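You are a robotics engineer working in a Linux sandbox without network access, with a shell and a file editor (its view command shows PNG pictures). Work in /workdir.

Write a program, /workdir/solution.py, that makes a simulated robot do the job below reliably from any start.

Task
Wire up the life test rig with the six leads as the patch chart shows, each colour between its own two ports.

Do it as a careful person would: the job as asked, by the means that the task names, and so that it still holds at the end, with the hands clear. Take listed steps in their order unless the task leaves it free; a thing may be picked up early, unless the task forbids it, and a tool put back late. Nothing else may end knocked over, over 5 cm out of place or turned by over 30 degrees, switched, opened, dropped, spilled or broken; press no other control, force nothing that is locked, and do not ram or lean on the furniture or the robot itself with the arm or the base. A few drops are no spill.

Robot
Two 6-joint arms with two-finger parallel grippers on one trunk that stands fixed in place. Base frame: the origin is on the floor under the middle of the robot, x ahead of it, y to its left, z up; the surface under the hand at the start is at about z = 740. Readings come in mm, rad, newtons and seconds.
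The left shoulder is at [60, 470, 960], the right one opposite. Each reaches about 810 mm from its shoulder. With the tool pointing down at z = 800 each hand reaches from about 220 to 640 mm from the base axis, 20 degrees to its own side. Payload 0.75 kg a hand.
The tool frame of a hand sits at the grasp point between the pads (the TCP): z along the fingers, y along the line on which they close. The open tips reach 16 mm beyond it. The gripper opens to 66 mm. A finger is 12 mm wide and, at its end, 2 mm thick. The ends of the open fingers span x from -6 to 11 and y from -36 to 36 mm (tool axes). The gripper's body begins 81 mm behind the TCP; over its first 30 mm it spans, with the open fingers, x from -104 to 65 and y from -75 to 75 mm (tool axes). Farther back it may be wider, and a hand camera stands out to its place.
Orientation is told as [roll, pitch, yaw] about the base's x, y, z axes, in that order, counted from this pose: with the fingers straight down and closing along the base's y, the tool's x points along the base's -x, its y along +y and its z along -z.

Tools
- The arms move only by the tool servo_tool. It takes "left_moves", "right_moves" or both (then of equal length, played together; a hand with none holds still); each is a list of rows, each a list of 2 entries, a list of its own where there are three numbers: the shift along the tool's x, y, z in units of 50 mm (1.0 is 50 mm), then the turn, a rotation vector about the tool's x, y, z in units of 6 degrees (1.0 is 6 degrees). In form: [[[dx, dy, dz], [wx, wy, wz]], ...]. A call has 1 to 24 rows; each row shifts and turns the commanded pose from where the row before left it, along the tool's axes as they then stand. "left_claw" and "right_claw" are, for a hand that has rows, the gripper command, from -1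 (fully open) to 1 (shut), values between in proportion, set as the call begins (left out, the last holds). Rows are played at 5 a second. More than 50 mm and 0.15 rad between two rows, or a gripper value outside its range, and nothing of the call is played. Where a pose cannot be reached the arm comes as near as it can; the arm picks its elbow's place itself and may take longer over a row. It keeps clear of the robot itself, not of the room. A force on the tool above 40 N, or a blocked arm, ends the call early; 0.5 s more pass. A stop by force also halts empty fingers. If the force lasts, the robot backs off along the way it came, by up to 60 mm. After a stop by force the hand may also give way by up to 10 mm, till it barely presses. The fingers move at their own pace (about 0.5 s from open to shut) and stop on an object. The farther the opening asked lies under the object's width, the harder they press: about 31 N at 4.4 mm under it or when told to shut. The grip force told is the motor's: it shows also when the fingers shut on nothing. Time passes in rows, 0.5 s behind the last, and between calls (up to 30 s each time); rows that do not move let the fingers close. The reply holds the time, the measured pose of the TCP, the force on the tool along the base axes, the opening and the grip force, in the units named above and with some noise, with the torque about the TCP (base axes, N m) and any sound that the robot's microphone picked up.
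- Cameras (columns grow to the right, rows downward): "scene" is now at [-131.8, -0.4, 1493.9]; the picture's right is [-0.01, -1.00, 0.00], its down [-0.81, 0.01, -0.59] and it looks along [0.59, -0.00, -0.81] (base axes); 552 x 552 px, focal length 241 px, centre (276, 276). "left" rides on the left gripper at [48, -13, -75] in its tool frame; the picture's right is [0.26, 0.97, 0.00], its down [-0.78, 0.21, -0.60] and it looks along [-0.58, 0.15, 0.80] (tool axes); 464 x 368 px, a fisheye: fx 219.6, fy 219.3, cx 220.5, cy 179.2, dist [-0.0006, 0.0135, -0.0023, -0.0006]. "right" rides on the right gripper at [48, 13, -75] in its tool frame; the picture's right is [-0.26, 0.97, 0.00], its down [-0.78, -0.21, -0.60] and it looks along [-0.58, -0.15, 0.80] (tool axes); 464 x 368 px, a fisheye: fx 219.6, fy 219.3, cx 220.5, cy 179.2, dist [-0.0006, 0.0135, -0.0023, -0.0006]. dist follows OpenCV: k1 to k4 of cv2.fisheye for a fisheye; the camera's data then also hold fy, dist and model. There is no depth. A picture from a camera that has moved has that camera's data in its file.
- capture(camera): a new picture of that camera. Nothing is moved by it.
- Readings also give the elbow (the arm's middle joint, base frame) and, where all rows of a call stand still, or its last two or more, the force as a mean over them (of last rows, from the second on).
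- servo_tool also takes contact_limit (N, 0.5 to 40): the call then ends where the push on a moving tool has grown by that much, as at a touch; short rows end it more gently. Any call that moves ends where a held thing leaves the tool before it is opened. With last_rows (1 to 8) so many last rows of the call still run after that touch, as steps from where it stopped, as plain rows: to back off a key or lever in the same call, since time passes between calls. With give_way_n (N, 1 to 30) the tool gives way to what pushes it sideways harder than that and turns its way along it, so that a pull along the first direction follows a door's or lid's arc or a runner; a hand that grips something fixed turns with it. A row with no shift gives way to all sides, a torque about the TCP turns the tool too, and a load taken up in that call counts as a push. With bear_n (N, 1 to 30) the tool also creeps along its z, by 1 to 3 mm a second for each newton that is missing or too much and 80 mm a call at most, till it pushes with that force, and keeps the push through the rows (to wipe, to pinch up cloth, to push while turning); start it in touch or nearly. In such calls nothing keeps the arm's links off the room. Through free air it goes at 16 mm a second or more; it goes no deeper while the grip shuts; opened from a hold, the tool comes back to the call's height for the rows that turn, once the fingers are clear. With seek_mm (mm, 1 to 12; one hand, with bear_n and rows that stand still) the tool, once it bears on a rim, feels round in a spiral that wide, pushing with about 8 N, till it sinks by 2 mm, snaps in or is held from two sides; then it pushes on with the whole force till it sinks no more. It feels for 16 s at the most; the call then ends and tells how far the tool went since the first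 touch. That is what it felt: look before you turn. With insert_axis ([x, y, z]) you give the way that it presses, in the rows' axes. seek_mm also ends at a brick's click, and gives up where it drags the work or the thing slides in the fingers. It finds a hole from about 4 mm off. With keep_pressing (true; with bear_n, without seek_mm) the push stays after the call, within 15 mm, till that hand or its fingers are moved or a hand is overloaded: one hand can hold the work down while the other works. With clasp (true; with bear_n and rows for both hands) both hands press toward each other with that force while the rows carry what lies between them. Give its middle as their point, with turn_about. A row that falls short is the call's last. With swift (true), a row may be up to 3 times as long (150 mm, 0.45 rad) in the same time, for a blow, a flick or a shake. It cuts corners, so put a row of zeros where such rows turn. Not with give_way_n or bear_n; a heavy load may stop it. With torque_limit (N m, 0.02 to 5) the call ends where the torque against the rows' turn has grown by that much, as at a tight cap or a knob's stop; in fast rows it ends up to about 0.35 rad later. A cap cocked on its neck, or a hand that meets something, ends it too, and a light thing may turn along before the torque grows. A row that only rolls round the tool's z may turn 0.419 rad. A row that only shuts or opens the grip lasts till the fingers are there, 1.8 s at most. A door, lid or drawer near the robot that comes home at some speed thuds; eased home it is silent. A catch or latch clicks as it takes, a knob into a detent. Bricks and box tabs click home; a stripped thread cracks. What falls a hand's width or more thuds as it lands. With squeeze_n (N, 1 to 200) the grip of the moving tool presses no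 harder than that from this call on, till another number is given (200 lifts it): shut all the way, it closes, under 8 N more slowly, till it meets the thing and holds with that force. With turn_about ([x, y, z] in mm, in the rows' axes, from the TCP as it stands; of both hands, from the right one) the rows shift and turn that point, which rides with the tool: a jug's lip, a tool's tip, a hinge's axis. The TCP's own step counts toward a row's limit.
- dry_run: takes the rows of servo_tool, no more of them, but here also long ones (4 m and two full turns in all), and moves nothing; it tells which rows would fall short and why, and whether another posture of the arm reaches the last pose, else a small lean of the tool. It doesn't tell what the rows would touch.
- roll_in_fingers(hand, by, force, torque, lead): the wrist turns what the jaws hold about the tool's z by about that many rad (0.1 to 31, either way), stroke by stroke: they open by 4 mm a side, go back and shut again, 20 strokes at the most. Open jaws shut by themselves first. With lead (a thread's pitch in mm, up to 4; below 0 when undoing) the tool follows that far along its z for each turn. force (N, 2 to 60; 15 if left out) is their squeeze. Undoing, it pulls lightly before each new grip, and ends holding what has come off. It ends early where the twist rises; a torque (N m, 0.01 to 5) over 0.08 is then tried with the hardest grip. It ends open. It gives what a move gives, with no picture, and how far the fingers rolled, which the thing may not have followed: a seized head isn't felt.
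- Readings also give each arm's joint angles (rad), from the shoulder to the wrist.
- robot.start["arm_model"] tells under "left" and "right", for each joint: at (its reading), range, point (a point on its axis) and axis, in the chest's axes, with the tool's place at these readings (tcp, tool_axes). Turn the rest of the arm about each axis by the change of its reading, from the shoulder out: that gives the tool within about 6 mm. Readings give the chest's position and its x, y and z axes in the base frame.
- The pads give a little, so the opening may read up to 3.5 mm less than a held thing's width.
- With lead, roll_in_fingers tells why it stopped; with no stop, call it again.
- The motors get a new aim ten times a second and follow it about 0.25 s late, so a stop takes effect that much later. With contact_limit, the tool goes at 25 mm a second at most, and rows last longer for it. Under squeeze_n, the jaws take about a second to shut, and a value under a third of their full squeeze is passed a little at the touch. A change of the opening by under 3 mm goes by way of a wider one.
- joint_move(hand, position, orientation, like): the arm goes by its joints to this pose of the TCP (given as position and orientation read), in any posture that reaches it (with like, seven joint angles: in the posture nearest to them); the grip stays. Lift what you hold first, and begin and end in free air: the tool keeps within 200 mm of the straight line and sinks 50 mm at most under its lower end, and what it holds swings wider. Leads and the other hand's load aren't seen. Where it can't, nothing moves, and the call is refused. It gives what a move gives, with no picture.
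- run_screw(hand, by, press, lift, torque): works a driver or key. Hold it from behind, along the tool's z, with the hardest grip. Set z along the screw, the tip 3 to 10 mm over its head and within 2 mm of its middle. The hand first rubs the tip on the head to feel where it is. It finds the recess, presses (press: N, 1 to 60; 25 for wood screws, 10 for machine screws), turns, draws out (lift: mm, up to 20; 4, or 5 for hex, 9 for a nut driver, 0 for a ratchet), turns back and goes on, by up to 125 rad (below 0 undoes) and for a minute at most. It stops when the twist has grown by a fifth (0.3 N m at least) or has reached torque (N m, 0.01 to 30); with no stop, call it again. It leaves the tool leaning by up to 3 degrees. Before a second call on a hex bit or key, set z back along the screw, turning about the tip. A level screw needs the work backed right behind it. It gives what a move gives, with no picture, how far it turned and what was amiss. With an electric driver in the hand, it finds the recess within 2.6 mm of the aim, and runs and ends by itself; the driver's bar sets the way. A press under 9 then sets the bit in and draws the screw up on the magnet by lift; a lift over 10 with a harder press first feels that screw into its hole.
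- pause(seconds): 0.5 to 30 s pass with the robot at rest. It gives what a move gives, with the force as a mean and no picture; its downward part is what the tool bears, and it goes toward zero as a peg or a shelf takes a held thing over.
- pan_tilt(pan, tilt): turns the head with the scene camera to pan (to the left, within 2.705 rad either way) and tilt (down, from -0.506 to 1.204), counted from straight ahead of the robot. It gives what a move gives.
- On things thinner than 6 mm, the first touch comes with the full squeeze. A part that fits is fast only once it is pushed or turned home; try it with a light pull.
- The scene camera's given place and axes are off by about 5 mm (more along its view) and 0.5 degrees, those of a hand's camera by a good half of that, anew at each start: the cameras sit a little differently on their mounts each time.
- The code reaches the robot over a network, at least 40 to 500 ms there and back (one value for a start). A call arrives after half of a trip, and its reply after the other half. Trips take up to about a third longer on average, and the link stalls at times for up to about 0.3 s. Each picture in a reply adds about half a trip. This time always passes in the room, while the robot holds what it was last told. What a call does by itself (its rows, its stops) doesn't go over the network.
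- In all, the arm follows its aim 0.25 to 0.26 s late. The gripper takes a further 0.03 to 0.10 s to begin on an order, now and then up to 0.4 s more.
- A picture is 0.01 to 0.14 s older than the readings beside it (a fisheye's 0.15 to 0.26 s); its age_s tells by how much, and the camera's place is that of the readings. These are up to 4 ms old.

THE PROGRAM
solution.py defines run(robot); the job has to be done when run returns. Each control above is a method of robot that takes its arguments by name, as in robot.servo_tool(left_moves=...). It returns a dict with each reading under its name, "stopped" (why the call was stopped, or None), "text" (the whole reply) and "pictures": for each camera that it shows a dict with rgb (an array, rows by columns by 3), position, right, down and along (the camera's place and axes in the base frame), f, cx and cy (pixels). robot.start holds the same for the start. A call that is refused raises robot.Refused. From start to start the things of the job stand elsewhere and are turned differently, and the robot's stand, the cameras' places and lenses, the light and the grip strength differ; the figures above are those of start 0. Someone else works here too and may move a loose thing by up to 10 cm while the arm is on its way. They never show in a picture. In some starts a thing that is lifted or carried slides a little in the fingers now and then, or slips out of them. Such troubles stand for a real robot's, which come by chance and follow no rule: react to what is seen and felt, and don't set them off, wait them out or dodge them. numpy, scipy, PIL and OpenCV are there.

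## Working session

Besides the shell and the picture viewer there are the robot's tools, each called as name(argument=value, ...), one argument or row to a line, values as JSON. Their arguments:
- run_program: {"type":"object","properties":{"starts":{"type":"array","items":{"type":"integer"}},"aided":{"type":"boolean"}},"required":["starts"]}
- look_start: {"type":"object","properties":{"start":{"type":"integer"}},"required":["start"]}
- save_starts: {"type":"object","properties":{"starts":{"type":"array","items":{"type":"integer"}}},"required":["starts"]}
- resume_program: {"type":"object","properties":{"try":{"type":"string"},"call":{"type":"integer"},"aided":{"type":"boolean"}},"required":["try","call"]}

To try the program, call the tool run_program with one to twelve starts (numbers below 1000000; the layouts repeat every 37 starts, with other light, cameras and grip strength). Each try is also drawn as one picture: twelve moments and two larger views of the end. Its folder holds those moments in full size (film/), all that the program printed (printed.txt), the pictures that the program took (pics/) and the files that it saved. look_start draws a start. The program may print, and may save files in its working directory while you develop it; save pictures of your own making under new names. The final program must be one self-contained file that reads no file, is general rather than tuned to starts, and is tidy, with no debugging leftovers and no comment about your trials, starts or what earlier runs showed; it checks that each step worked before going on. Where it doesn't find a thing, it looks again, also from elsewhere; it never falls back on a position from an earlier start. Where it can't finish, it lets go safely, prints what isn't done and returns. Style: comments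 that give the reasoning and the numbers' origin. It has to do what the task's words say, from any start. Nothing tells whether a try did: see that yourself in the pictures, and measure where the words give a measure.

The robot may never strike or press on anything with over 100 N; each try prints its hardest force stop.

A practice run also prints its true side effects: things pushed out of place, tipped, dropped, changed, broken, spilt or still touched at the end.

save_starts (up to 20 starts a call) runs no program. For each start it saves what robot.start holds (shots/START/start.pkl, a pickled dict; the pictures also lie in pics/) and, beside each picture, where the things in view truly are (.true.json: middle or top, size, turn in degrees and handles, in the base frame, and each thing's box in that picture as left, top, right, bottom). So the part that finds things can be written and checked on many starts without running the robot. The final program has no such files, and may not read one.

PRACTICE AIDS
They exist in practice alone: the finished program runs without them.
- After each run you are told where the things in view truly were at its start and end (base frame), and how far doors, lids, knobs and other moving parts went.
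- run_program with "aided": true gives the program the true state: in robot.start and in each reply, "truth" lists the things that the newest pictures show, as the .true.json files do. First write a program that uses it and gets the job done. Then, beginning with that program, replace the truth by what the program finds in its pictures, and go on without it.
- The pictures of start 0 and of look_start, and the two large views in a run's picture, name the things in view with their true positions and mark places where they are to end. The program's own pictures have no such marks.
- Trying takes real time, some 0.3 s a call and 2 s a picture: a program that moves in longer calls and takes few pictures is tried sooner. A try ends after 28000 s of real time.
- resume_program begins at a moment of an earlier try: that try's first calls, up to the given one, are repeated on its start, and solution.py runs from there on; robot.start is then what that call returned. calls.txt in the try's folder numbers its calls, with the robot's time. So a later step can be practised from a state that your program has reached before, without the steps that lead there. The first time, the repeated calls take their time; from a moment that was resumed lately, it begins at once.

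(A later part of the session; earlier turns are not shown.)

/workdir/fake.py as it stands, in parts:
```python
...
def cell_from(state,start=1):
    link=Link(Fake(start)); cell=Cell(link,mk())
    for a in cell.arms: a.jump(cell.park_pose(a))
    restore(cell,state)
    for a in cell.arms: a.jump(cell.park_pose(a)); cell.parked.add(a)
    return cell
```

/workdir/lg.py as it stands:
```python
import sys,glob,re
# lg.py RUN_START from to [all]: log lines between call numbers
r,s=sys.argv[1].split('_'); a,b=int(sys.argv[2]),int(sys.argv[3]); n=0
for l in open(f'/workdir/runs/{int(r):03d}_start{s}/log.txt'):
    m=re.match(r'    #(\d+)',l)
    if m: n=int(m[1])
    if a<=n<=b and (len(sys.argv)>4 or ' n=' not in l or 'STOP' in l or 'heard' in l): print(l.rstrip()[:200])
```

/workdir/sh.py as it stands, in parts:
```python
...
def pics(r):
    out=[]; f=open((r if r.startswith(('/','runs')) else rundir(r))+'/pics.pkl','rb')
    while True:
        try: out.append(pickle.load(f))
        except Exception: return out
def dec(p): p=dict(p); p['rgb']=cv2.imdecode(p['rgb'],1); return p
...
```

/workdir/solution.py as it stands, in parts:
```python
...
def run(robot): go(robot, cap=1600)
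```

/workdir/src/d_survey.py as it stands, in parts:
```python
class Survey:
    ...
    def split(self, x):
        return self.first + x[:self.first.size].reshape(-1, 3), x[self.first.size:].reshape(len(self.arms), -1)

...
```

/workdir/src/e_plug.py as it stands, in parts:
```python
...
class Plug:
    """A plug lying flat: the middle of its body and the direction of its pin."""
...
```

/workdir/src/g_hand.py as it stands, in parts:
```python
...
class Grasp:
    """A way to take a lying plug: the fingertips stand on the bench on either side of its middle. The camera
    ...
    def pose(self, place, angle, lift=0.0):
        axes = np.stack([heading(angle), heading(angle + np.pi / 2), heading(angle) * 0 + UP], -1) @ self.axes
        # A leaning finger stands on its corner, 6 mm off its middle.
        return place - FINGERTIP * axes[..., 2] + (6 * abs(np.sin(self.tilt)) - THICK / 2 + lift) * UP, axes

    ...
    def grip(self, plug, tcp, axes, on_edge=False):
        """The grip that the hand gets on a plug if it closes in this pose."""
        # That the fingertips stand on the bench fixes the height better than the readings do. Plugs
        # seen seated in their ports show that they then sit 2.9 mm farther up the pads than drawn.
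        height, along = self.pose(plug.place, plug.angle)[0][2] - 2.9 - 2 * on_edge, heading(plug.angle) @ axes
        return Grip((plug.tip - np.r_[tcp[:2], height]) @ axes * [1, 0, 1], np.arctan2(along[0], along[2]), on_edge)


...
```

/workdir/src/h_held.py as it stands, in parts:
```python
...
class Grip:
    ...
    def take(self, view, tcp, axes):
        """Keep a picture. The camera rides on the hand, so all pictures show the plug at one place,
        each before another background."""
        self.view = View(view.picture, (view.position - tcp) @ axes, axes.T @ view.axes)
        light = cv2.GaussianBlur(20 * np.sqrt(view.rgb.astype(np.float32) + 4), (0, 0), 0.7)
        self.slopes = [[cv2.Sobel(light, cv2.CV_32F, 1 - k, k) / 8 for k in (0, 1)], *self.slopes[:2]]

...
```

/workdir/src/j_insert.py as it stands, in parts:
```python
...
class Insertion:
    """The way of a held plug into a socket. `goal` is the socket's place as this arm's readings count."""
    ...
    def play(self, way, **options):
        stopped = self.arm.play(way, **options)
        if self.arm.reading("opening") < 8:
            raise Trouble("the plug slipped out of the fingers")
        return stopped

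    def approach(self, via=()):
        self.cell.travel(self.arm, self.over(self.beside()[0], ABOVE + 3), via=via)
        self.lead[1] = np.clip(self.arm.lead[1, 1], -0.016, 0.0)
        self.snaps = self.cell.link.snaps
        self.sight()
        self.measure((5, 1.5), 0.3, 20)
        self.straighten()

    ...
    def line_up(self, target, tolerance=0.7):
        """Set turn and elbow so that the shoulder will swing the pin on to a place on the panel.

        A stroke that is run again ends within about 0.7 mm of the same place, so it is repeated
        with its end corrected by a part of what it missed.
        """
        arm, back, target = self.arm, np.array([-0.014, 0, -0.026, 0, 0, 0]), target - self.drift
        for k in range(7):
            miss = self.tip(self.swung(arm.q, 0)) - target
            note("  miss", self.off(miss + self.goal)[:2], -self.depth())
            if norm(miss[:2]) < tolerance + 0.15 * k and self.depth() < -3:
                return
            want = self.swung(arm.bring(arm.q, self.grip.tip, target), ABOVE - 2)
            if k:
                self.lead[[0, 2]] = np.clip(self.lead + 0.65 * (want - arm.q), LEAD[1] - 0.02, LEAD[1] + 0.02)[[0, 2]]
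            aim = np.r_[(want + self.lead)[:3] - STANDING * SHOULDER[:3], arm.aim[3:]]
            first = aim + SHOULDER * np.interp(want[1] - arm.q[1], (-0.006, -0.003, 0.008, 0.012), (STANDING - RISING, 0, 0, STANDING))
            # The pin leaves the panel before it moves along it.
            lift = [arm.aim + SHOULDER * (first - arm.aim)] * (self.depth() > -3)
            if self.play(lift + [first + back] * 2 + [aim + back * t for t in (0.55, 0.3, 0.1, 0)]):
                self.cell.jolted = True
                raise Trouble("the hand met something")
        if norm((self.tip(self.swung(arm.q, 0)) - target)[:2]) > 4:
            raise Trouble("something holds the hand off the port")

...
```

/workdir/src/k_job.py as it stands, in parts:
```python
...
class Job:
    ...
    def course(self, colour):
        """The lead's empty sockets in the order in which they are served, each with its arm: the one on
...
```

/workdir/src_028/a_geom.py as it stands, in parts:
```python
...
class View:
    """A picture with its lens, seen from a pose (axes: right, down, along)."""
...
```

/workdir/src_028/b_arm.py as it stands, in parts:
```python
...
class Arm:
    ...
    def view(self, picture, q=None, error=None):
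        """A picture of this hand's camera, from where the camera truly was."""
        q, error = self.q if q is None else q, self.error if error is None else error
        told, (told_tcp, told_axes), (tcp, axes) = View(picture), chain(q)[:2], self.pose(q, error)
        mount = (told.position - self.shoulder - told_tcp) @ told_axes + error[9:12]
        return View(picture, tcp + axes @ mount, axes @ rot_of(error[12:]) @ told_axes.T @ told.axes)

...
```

```bash
cd /workdir && sed -i 's/lift = \[arm.aim + SHOULDER \* (first - arm.aim)\] \* (self.depth() > -3)/lift = [arm.aim + SHOULDER * (first - arm.aim)] if self.depth() > -3 else []/' src/j_insert.py && grep -n "\] \* (" src/*.py; cat fake.py; for s in 39 41; do python lg.py 30_$s 48 200 | grep -v "^  File\|^    [a-z~(]" | cut -c1-220; done
```

```text
src/a_geom.py:91:        return self.centre + self.focal * v[..., :2] * (angle * self.stretch(angle) / r)
src/c_box.py:141:    reach = int(view.focal[0] * (2.5 * turn + 2 * shift / 120)) + 3
src/k_job.py:64:            ends.setdefault(socket.colour, []).extend([socket.place[1] - middle] * (socket.box in rear))
# kinematic stand-in for smoke tests of the planning code (no pictures of its own)
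import pickle
from dev import *
import dev
class Fake:
    class Refused(Exception): pass
    def __init__(s,start=1):
        s.start=pickle.load(open(f'/workdir/shots/{start}/start.pkl','rb')); s.r=dict(s.start); s.r['text']=''; s.r['stopped']=None
        s.sh={h:np.add(s.r['chest position'],s.r['arm_model'][h]['point'][1]) for h in('left','right')}; s.pose={}; s.rowsn=0
    def put(s,h,p,R):
        sign=1 if h=='right' else -1
        q=posture(p-s.sh[h],R); s.pose[h]=(p,R)
        if np.isnan(q).any(): print('fake: unreachable'); return
        yaw,pitch,roll=Rotation.from_matrix(R@tool_axes(0)).as_euler('ZYX')
        s.r=dict(s.r); s.r[h+'_position']=list(p); s.r[h+'_orientation']=[roll,pitch,yaw]; s.r[h+'_joint angles']=[sign*q[0],q[1],0,q[2],sign*q[3],q[4],sign*q[5]]
    def joint_move(s,hand,position,orientation,like=None):
        s.put(hand,np.array(position),tool_axes(orientation[2],orientation[1],orientation[0])); return s.r
    def servo_tool(s,**k):
        for h in('left','right'):
            if h+'_moves' in k:
                p,R=s.pose[h]
                assert 1<=len(k[h+'_moves'])<=24
                for a,b in k[h+'_moves']:
                    assert norm(a)<=1 and norm(b)*rad(6)<=0.15,(a,b)
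                    p=p+R@np.array(a)*50; R=R@rot_of(np.array(b)*rad(6)); s.rowsn+=1
                s.put(h,p,R)
                if h+'_claw' in k: s.r[h+'_opening']=max(33*(1-k[h+'_claw']),12)
        s.r['clock']=s.rowsn/5
        return s.r
def cell_from(state,start=1):
    link=Link(Fake(start)); cell=Cell(link,mk())
    for a in cell.arms: a.jump(cell.park_pose(a))
    restore(cell,state)
    for a in cell.arms: a.jump(cell.park_pose(a)); cell.parked.add(a)
    return cell
    #48 pic 12 right grip
grip (26.6 0.00 28.9) (24.2 0.87 27.5) -0.03 5.64 11.70
land at (336 -297 746)
hang (0.45 -0.30 1.84 1.50 1.06 1.80) tail (-0.18 -0.64 -0.75) twist 0.18 0.00
    #50 pic 13 scene hang
hang (-0.12 -0.17 1.71 1.55 1.83 1.73) tail (-0.04 -0.66 -0.75) twist 0.18 0.00
    #52 pic 14 scene hang
touch (3.4 -1.28 0.37)
    #61 pic 15 scene laid
== black
    #66 pic 16 left inspect
inspect left (268 186 746) [[(268 188) 1.53 0.91]]
plan black lead in battery NEG left (268 188) 1.53 0.65 None
    #69 pic 17 left hover
hover [[(0.59 -0.20) 0.01 0.90]]
gaps (inf inf) False
touch (-0.44 -1.40 -2.94)
    #77 pic 18 left grip
grip (27.1 -0.00 29.1) (26.6 -0.19 29.2) -0.03 4.58 11.80
insert (-0.94 0.68 1.58 1.25 0.78 -1.97)
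land at (486 471 746) (488 426 746)
hang (-0.45 0.06 1.44 -1.52 2.00 -1.53) tail (0.57 0.34 -0.75) twist 0.63 0.00
    #80 pic 19 scene hang
hang (-0.11 0.13 0.97 0.56 2.04 0.28) tail (0.78 -0.42 0.46) twist 0.57 0.00
    #83 pic 20 scene hang
    #87 pic 21 left black
sight goal (-0.80 -0.26 0.20) tip (27.1 -1.84 28.9) 0.00 5.74 off (-0.11 -13.4 3.9)
  miss (-1.12 -0.13) 3.93
  entry (-0.50 -12.6 -0.61)
    #90 pic 22 left black
sight goal (-0.55 -0.10 0.18) tip (27.4 -1.84 28.4) 0.03 6.43 off (-1.27 -12.8 -0.48)
FEEL -1.03
sight goal (-0.55 -0.10 0.18) tip (27.7 -1.94 27.4) 0.03 6.44 off (-2.18 -12.9 -0.13)
  miss (-2.38 -11.5) -0.00
CRASH Traceback (most recent call last):
                   ~~~~~~~~~^^^^^^^
           ~~~~~~~~~~~~~~~~~~~~~~~~~~~~~~~~~~~~~~~~~^~~~~~~~~~~~~~~~~~~~~
TypeError: can't multiply sequence by non-int of type 'numpy.bool'

END 0 t 178.50 cpu 29.67
    #48 pic 12 scene hang
hang (-0.32 0.14 1.29 1.57 2.03 1.84) tail (-0.11 -0.26 -0.96) twist 0.17 0.00
    #50 pic 13 scene hang
touch (2.03 -2.32 0.99)
    #59 pic 14 scene laid
== black
    #64 pic 15 left inspect
inspect left (273 82 746) [[(277 80) 1.61 0.85]]
staging 221.58
plan black lead in battery NEG left (277 80) 1.61 0.17 [(293 202) -1.83 left]
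    #68 pic 16 left hover
hover [[(0.22 4.3) 0.10 0.84]]
gaps (inf inf) False
touch (2.83 0.74 -0.74)
land at (618 438 746)
hang (-0.77 -0.10 1.34 -0.80 1.23 0.93) tail (0.03 0.29 -0.96) twist 0.16 0.00
    #76 pic 17 scene hang
hang (0.28 0.51 0.74 -1.33 1.30 1.21) tail (0.06 -0.08 -0.99) twist 0.89 0.00
    #78 pic 18 scene hang
touch (1.15 0.35 -0.89)
    #87 pic 19 scene laid
== black
    #90 pic 20 left inspect
inspect left (293 202 746) [[(295 208) -1.84 0.87]]
plan black lead in battery NEG left (295 208) -1.84 0.65 None
    #93 pic 21 left hover
hover [[(1.74 -2.81) -0.04 0.91]]
gaps (inf inf) False
touch (-0.37 -1.35 -2.37)
    #101 pic 22 left grip
grip (27.0 -0.00 29.3) (26.5 -0.19 28.3) 0.03 4.46 12.40
insert (-1.01 0.90 1.18 1.17 1.05 -1.84)
land at (398 404 746) (413 362 746)
hang (-0.36 0.07 1.42 -1.47 2.02 -1.48) tail (0.54 0.39 -0.75) twist 0.57 0.00
    #103 pic 23 scene hang
hang (0.02 -0.13 1.26 -0.50 2.02 -0.83) tail (0.66 0.69 0.29) twist 0.58 0.00
    #105 pic 24 scene hang
    #109 pic 25 left black
sight goal (-2.06 -0.62 0.34) tip (26.4 1.16 29.1) -0.00 6.29 off (2.22 -13.3 8.6)
  miss (1.18 1.04) 8.57
  entry (1.28 -12.1 -0.26)
    #112 pic 26 left black
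sight goal (-1.81 -0.51 0.53) tip (26.2 1.26 28.9) -0.00 6.70 off (1.10 -12.2 -0.16)
FEEL -0.39
sight goal (-1.81 -0.51 0.53) tip (26.3 1.21 28.5) -0.00 6.74 off (0.75 -12.2 -0.06)
  miss (0.95 -10.8) -0.00
CRASH Traceback (most recent call last):
                   ~~~~~~~~~^^^^^^^
           ~~~~~~~~~~~~~~~~~~~~~~~~~~~~~~~~~~~~~~~~~^~~~~~~~~~~~~~~~~~~~~
TypeError: can't multiply sequence by non-int of type 'numpy.bool'

END 0 t 221.10 cpu 33.36
```

```bash
cd /workdir && cat > t_smoke2.py <<'EOF'
# runs every branch of Insertion.run on the kinematic stand-in, with random outcomes
from fake import *
from sh import pics,dec
import dev,random,collections
C=collections.Counter()
class LL:
    def say(s,*a): C[a[0]]+=1
    def keep(s): pass
dev.L=LL()
s=39; P=[p for p in pics('30_39') if p['tag']=='black']
for k in range(25):
    random.seed(k)
    cell=cell_from(sorted(glob.glob(f'runs/030_start{s}/state*.pkl'),key=lambda f:int(f.split('state')[-1][:-4]))[0],s-37); job=Job(cell)
    (socket,taker),*later=job.course('black'); grasp=Grasp(taker); plug=Plug(None,np.zeros(3),0.,1.); grip=grasp.grip(plug,*grasp.pose(plug.place,0.))
    taker.play([taker.aim],opening=0); cell.held=grasp
    ins=Insertion(cell,taker,socket,grip)
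    def sight():
        v=taker.view(dec(P[0])) ; tcp,axes=taker.pose(); p0=P[0]; pos,ax=p0['view']; t0,a0=p0['pose']
        v=View(dec(p0),tcp+axes@((pos-t0)@a0),axes@a0.T@ax); ins.eye=v.position; grip.take(v,tcp,axes)
        ins.goal=socket.place+UP*random.choice([0,0,0,0,-4,4,8])
    ins.sight=sight
    d0=ins.depth
    ins.depth=lambda: np.float64(min(d0(),floor[0]))
    floor=[0]; lo=ins.lower
    def lower(f): floor[0]=random.choice([0,0,0,0,-4,5,9,13]); return lo(f)
    ins.lower=lower; ins.snapped=lambda:random.random()<0.01
    if k%3==0: ins.pull=lambda:False
    try: ins.approach(); ins.run(); C['ok']+=1
    except Trouble as e: C[str(e)]+=1
print(C)
EOF
time python t_smoke2.py; python sh.py 1 4 30_39 13 14 15 19 20 30_41 12 13 14 17 18 19 23 24 30_45 11:24
```

```text
Counter({'  miss': 559, '  push': 378, '  entry': 307, 'sight goal': 239, 'PECK': 99, 'FEEL': 90, '  swept': 61, '  eased': 43, '  pull': 34, '  straighten': 22, 'the plug does not go in': 12, 'standing': 10, 'ok': 10, 'FAST': 9, 'the plug sits askew in the fingers': 3})
real	1m17.970s
user	1m17.749s
sys	0m0.419s
```

View /workdir/v/a.png

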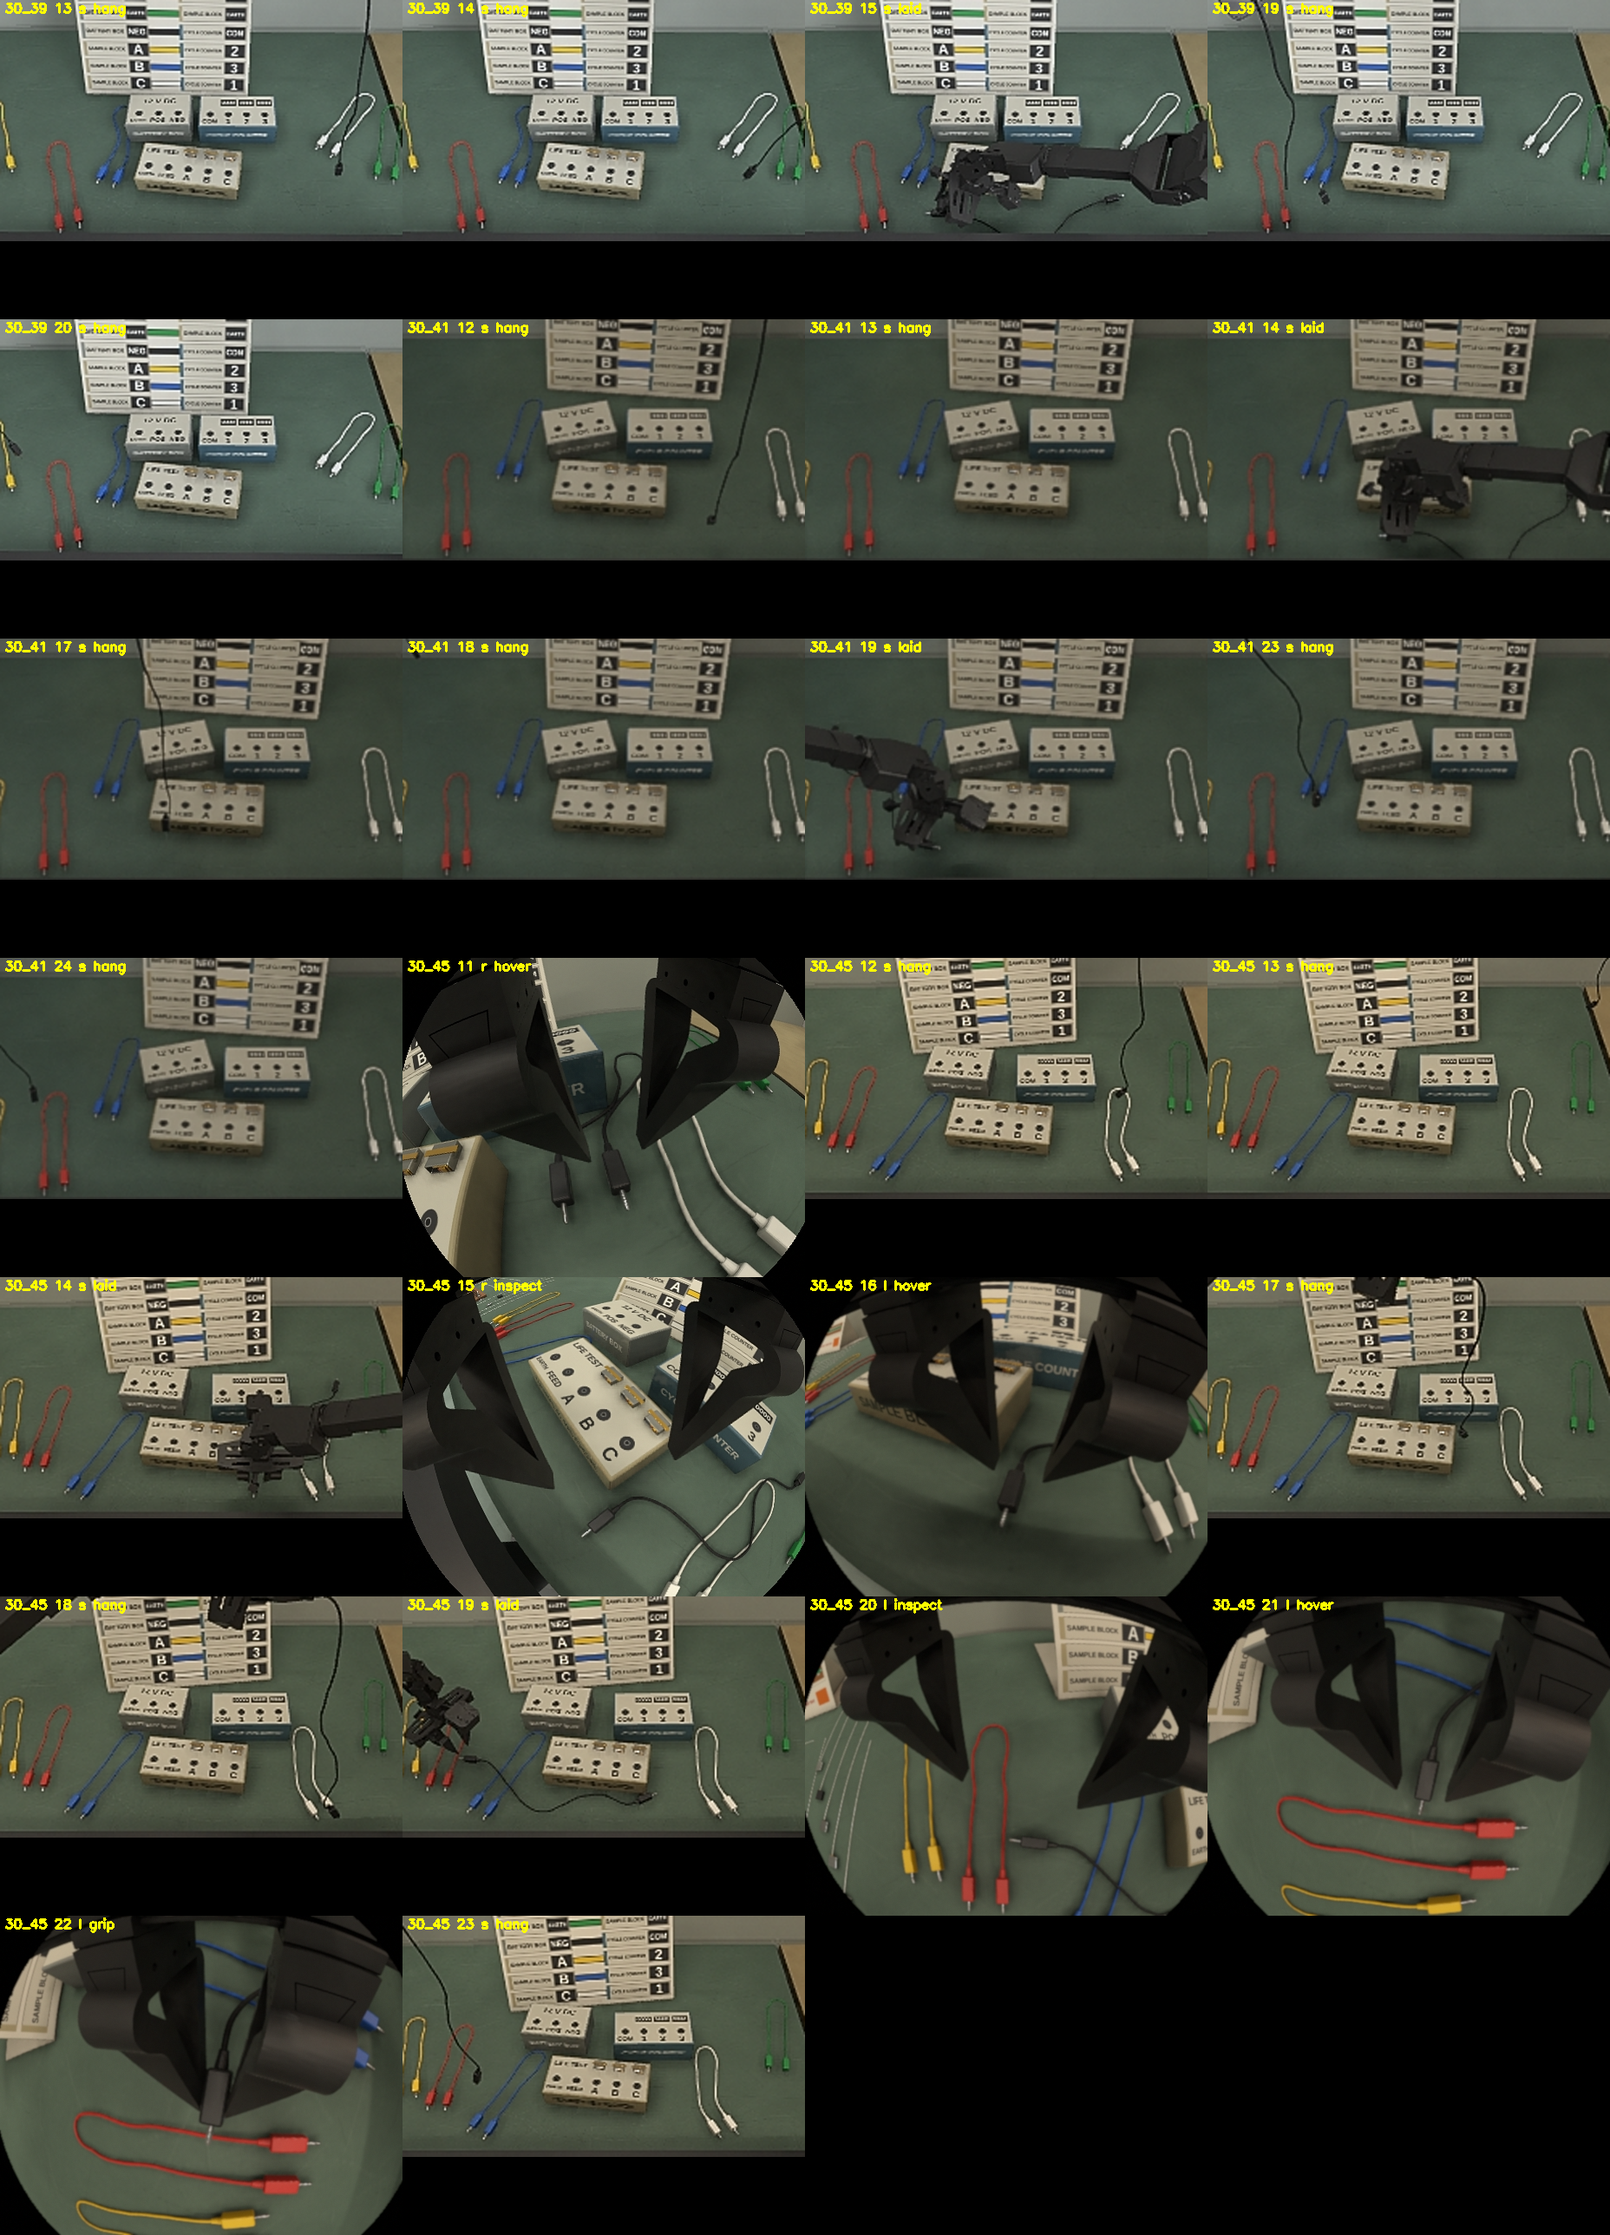

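run_program(
  starts=[39,41,44,45],
  aided=true,
)

```text
start 39: the program ran to its end; ended at 1601 s after 1011 calls; force stops 4, the hardest at 40 N; side effects: lt green lead a is still touched; picture: runs/031_start39/film.png
truly, at the start (base frame, mm): red lead middle [364.0, 365.0, 743.0]; red plug middle [239.0, 336.0, 746.0], turned -69.0 degrees; red plug middle [253.0, 301.0, 746.0], turned -69.0 degrees; green lead middle [491.0, -403.0, 743.0]; green plug middle [377.0, -344.0, 746.0], turned -109.0 degrees; green plug middle [365.0, -380.0, 746.0], turned -109.0 degrees; black lead middle [420.0, -149.0, 743.0]; black plug middle [293.0, -131.0, 746.0], turned -90.0 degrees; black plug middle [294.0, -169.0, 746.0], turned -90.0 degrees; yellow lead middle [496.0, 557.0, 743.0]; yellow plug middle [373.0, 519.0, 746.0], turned -64.0 degrees; yellow plug middle [389.0, 485.0, 746.0], turned -64.0 degrees; blue lead middle [480.0, 246.0, 743.0]; blue plug middle [361.0, 272.0, 746.0], turned -105.0 degrees; blue plug middle [351.0, 236.0, 746.0], turned -105.0 degrees; white lead middle [544.0, -321.0, 743.0]
truly, at the end (base frame, mm): red lead middle [442.0, 160.0, 810.0]; red plug middle [353.0, 119.0, 798.0], turned 81.0 degrees; red plug middle [496.0, 153.0, 813.0], turned -89.0 degrees; green lead middle [444.0, 135.0, 837.0]; green plug middle [366.0, 143.0, 830.0], turned -10.0 degrees; black lead middle [549.0, 95.0, 823.0]; black plug middle [493.0, 33.0, 813.0], turned 93.0 degrees; black plug middle [497.0, 108.0, 813.0], turned -93.0 degrees; yellow lead middle [421.0, 42.0, 818.0]; yellow plug middle [348.0, 76.0, 798.0], turned 102.0 degrees; yellow plug middle [493.0, -51.0, 813.0], turned -177.0 degrees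; blue lead middle [428.0, -62.0, 815.0]; blue plug middle [344.0, 33.0, 798.0], turned 174.0 degrees; blue plug middle [493.0, -93.0, 813.0], turned 89.0 degrees; white lead middle [433.0, -67.0, 811.0]; white plug middle [493.0, -9.0, 813.0], turned -91.0 degrees
filled 11

start 41: the program ran to its end; ended at 1425 s after 903 calls; force stops 3, the hardest at 40 N; side effects: rw was pushed out of place; rw lead was pushed out of place; picture: runs/031_start41/film.png
truly, at the start (base frame, mm): red lead middle [377.0, 360.0, 743.0]; red plug middle [249.0, 349.0, 746.0], turned -76.0 degrees; red plug middle [258.0, 312.0, 746.0], turned -76.0 degrees; green lead middle [407.0, -409.0, 743.0]; green plug middle [283.0, -380.0, 746.0], turned -95.0 degrees; green plug middle [280.0, -418.0, 746.0], turned -95.0 degrees; black lead middle [370.0, -126.0, 743.0]; black plug middle [248.0, -111.0, 746.0], turned -53.0 degrees; black plug middle [271.0, -141.0, 746.0], turned -53.0 degrees; yellow lead middle [358.0, 492.0, 743.0]; yellow plug middle [230.0, 488.0, 746.0], turned -80.0 degrees; yellow plug middle [237.0, 450.0, 746.0], turned -80.0 degrees; blue lead middle [549.0, 244.0, 743.0]; blue plug middle [425.0, 276.0, 746.0], turned -96.0 degrees; blue plug middle [421.0, 239.0, 746.0], turned -96.0 degrees; white lead middle [451.0, -323.0, 743.0]
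truly, at the end (base frame, mm): red lead middle [457.0, 146.0, 810.0]; red plug middle [356.0, 85.0, 799.0], turned -179.0 degrees; red plug middle [503.0, 111.0, 813.0], turned -78.0 degrees; green lead middle [418.0, 113.0, 839.0]; green plug middle [493.0, 155.0, 813.0], turned -84.0 degrees; green plug middle [360.0, 128.0, 798.0], turned 86.0 degrees; black lead middle [564.0, 24.0, 813.0]; black plug middle [493.0, -17.0, 813.0], turned -97.0 degrees; black plug middle [514.0, 67.0, 813.0], turned -78.0 degrees; yellow lead middle [443.0, 2.0, 819.0]; yellow plug middle [353.0, 43.0, 798.0], turned -5.0 degrees; yellow plug middle [493.0, -101.0, 813.0], turned -88.0 degrees; blue lead middle [461.0, -33.0, 853.0]; blue plug middle [493.0, -143.0, 816.0], turned -3.0 degrees; blue plug middle [350.0, 0.0, 798.0], turned 85.0 degrees; white lead middle [447.0, -99.0, 824.0]
filled 12

start 44: the program ran to its end; ended at 1604 s after 916 calls; force stops 0; side effects: none; picture: runs/031_start44/film.png
truly, at the start (base frame, mm): red lead middle [329.0, 236.0, 743.0]; red plug middle [208.0, 277.0, 746.0], turned -100.0 degrees; red plug middle [201.0, 239.0, 746.0], turned -99.0 degrees; green lead middle [428.0, -469.0, 743.0]; green plug middle [310.0, -418.0, 746.0], turned -105.0 degrees; green plug middle [300.0, -454.0, 746.0], turned -105.0 degrees; black lead middle [438.0, -228.0, 743.0]; black plug middle [307.0, -231.0, 746.0], turned -64.0 degrees; black plug middle [324.0, -265.0, 746.0], turned -64.0 degrees; yellow lead middle [486.0, 361.0, 743.0]; yellow plug middle [371.0, 417.0, 746.0], turned -108.0 degrees; yellow plug middle [359.0, 381.0, 746.0], turned -108.0 degrees; blue lead middle [350.0, 178.0, 744.0];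 blue plug middle [219.0, 154.0, 746.0], turned -75.0 degrees; blue plug middle [239.0, 130.0, 746.0], turned -81.0 degrees; white lead middle [464.0, -370.0, 743.0]
truly, at the end (base frame, mm): red lead middle [398.0, 26.0, 812.0]; red plug middle [466.0, 86.0, 813.0], turned -89.0 degrees; red plug middle [319.0, 15.0, 798.0], turned 89.0 degrees; green lead middle [428.0, -469.0, 743.0]; green plug middle [310.0, -418.0, 746.0], turned -105.0 degrees; green plug middle [300.0, -454.0, 746.0], turned -105.0 degrees; black lead middle [500.0, -36.0, 812.0]; black plug middle [471.0, 41.0, 813.0], turned -174.0 degrees; black plug middle [442.0, -52.0, 813.0], turned 79.0 degrees; yellow lead middle [265.0, 68.0, 764.0]; yellow plug middle [217.0, 202.0, 748.0], turned -103.0 degrees; yellow plug middle [209.0, -119.0, 746.0], turned -27.0 degrees; blue lead middle [390.0, -168.0, 834.0]; blue plug middle [316.0, -70.0, 798.0], turned 59.0 degrees; blue plug middle [438.0, -178.0, 813.0], turned 83.0 degrees; white lead middle [387.0, -84.0, 832.0]
filled 8

start 45: the program ran to its end; ended at 1397 s after 853 calls; force stops 0; side effects: none; picture: runs/031_start45/film.png
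truly, at the start (base frame, mm): red lead middle [464.0, 416.0, 743.0]; red plug middle [338.0, 438.0, 746.0], turned -91.0 degrees; red plug middle [337.0, 400.0, 746.0], turned -91.0 degrees; green lead middle [556.0, -358.0, 743.0]; green plug middle [436.0, -312.0, 746.0], turned -102.0 degrees; green plug middle [428.0, -349.0, 746.0], turned -102.0 degrees; black lead middle [479.0, -158.0, 743.0]; black plug middle [376.0, -82.0, 746.0], turned -93.0 degrees; black plug middle [374.0, -120.0, 746.0], turned -93.0 degrees; yellow lead middle [490.0, 525.0, 743.0]; yellow plug middle [362.0, 516.0, 746.0], turned -77.0 degrees; yellow plug middle [371.0, 479.0, 746.0], turned -77.0 degrees; blue lead middle [390.0, 257.0, 743.0]; blue plug middle [283.0, 328.0, 746.0], turned -115.0 degrees; blue plug middle [267.0, 294.0, 746.0], turned -115.0 degrees; white lead middle [397.0, -183.0, 743.0]
truly, at the end (base frame, mm): red lead middle [460.0, 78.0, 858.0]; red plug middle [361.0, 119.0, 798.0], turned 75.0 degrees; red plug middle [512.0, 176.0, 813.0], turned -161.0 degrees; green lead middle [464.0, 124.0, 844.0]; green plug middle [366.0, 162.0, 798.0], turned 83.0 degrees; green plug middle [517.0, 221.0, 813.0], turned -155.0 degrees; black lead middle [545.0, 67.0, 806.0]; black plug middle [486.0, 16.0, 813.0], turned 178.0 degrees; black plug middle [506.0, 132.0, 813.0], turned -92.0 degrees; yellow lead middle [430.0, -43.0, 817.0]; yellow plug middle [486.0, -68.0, 814.0], turned -90.0 degrees; yellow plug middle [356.0, 76.0, 798.0], turned 9.0 degrees; blue lead middle [464.0, -6.0, 852.0]; blue plug middle [351.0, 34.0, 798.0], turned 176.0 degrees; blue plug middle [486.0, -110.0, 813.0], turned 96.0 degrees; white lead middle [419.0, -90.0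, 815.0]
filled 12
```

```bash
cd /workdir && cat > rep.py <<'EOF'
import sys,glob,re
for d in sorted(glob.glob(f'/workdir/runs/{int(sys.argv[1]):03d}_*'),key=lambda s:int(s.split('start')[-1])):
    if len(sys.argv)>2 and d.split('start')[-1] not in sys.argv[2:]: continue
    out=d.split('start')[-1]+':'; n=''
    for l in open(d+'/log.txt'):
        w=l.split()
        if l.startswith('    #'): n=w[0]
        if l.startswith('plan'): out+=f' |{n} {w[1][:3]} {w[4][0]}{w[5][:3]} '+w[6][0].upper()+('' if l.strip().endswith('None') else 'stage')
        elif l.startswith('TROUBLE'): out+=f' !!{n} '+l[8:48].strip()+'!!'
        elif l.startswith(('CRASH','END','NOTE','CAP','SHAKE','AUDIT','FAST','TANGLE')) or re.match(r'\w*Error',l): out+=' '+l.strip()[:70]
        elif l.startswith('FEEL'): out+=f' f{float(w[1]):.0f}'
        elif l.startswith('lay '): out+=' lay'
        elif l.startswith('standing'): out+=f'({float(w[1]):.0f})'
        elif l.startswith('PECK'): out+=f' ok' if w[2]=='True' else f' x{float(w[3]):.0f}'
        elif 'swept' in l: out+=' sw'
        elif 'STOP' in l: out+=' STOP'+w[0]
    print(out)
EOF
python rep.py 31
```

```text
39: |#37 bla bNEG Rstage |#60 bla bNEG Lstage |#85 bla bNEG L f-1 ok(1) |#122 bla cCOM Lstage |#142 bla cCOM L f-1 ok(0) |#176 whi c1 R f0 ok(-0) |#214 whi sC Rstage |#233 whi sC R f-1 ok(1) |#269 yel c2 Lstage |#296 yel c2 Rstage |#320 yel c2 R f-1 x0 ok(-0) |#360 yel sA R f0 ok(-0) |#396 blu c3 Lstage |#423 blu c3 Rstage |#447 blu c3 R f0 ok(-0) |#487 blu sB R f2 ok(-0) |#523 red bPOS L STOP#529 STOP#537 STOP#545 STOP#553 !!#555 the fingers do not get down beside the p!! |#560 red bPOS L !!#563 the plug is gone!! |#568 red bPOS L !!#591 the fingers do not get down beside the p!! |#597 red bPOS L !!#608 the fingers closed to 1.7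 mm, not on a p!! |#614 red bPOS L f-3 ok(0) |#651 red sFEE Lstage |#670 red sFEE L f-1 ok(2) |#709 gre bEAR Rstage |#732 gre bEAR Lstage |#756 gre bEAR L f0 ok(-0) |#793 gre sEAR L !!#796 the plug lies otherwise than it seemed!! |#801 gre sEAR Lstage |#820 gre sEAR L f1 x1 x1 x1 f1 x-3 sw sw sw f0 x2 x-3 sw sw sw f-2 x-3 !!#923 the plug does not go in!! lay |#935 gre sEAR L f0 x0 x-2 sw sw sw f2 x1 x-3 sw sw sw CAP END 11 t 1600.50 cpu 145.31
41: |#37 bla bNEG Rstage |#64 bla bNEG Lstage |#90 bla bNEG L f-0 ok(0) |#126 bla cCOM L !!#129 the plug lies otherwise than it seemed!! |#134 bla cCOM Lstage |#153 bla cCOM L f-1 ok(-0) |#195 whi c1 Lstage !!#205 the fingers closed to 18.5 mm, not on a!! |#210 whi c1 Lstage |#247 whi c1 R STOP#253 STOP#261 STOP#277 !!#279 the fingers do not get down beside the p!! |#284 whi c1 R f2 ok(-2) |#335 whi sC Rstage |#353 whi sC R f-0 ok(1) |#394 yel c2 Lstage |#420 yel c2 Rstage |#445 yel c2 R f-2 ok(0) |#485 yel sA R f-1 ok(-1) |#521 blu c3 Lstage |#548 blu c3 Rstage |#572 blu c3 R f0 x1 ok(2) |#627 blu sB Rstage |#645 blu sB R f1 ok(-1) |#682 red bPOS L f-0 ok(0) |#721 red sFEE Lstage |#740 red sFEE L f-1 ok(0) |#777 gre bEAR Rstage |#804 gre bEAR Lstage |#829 gre bEAR L f0 ok(-0) |#868 gre sEAR L f0 ok(0) END 12 t 1424.80 cpu 132.66
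44: |#37 bla bNEG Rstage |#63 bla bNEG L f-2 ok(0) |#104 bla cCOM Lstage |#123 bla cCOM L f1 ok(-0) |#159 whi c1 R f-3 ok(-0) |#197 whi sC R f-2 ok(-1) |#236 yel c2 Lstage |#260 yel c2 Lstage |#286 yel c2 Lstage |#315 yel c2 Lstage |#341 yel c2 Lstage |#370 yel c2 Lstage |#396 yel c2 Lstage |#425 yel c2 Lstage |#451 yel c2 Lstage |#476 yel c2 Lstage |#506 yel c2 Lstage |#531 yel c2 Lstage |#560 blu c3 Lstage |#584 blu c3 Lstage |#608 blu c3 Lstage |#634 blu c3 Lstage |#659 blu c3 Lstage |#689 blu c3 Lstage |#714 blu c3 Rstage |#740 blu c3 R f-1 ok(0) |#783 blu sB Rstage |#802 blu sB R f-2 ok(-0) |#842 red bPOS L f1 ok(0) |#883 red sFEE L f1 ok(0) CAP END 8 t 1603.90 cpu 129.74
45: |#37 bla bNEG Rstage |#60 bla bNEG Lstage |#85 bla bNEG L f0 ok(-0) |#122 bla cCOM Lstage |#141 bla cCOM L f2 ok(1) |#179 whi c1 Rstage |#202 whi c1 R f-0 ok(-0) |#239 whi sC Rstage |#258 whi sC R f-0 ok(-0) |#296 yel c2 Lstage |#323 yel c2 R f-2 ok(-1) |#361 yel sA R f-0 ok(0) |#396 blu c3 Lstage |#426 blu c3 Rstage |#450 blu c3 R f-1 ok(-1) |#490 blu sB R f1 ok(0) |#527 red bPOS L f0 ok(-0) |#566 red sFEE L f1 ok(-0) |#601 gre bEAR Rstage |#627 gre bEAR Rstage |#653 gre bEAR Rstage |#677 gre bEAR Lstage |#703 gre bEAR L f0 ok(0) |#745 gre sEAR L f3 x0 x-0 x0 f-1 x-0 x-0 x-0 f-0 x0 x0 !!#806 the plug does not go in!! lay |#818 gre sEAR L f1 ok(-1) END 12 t 1396.30 cpu 125.58
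```

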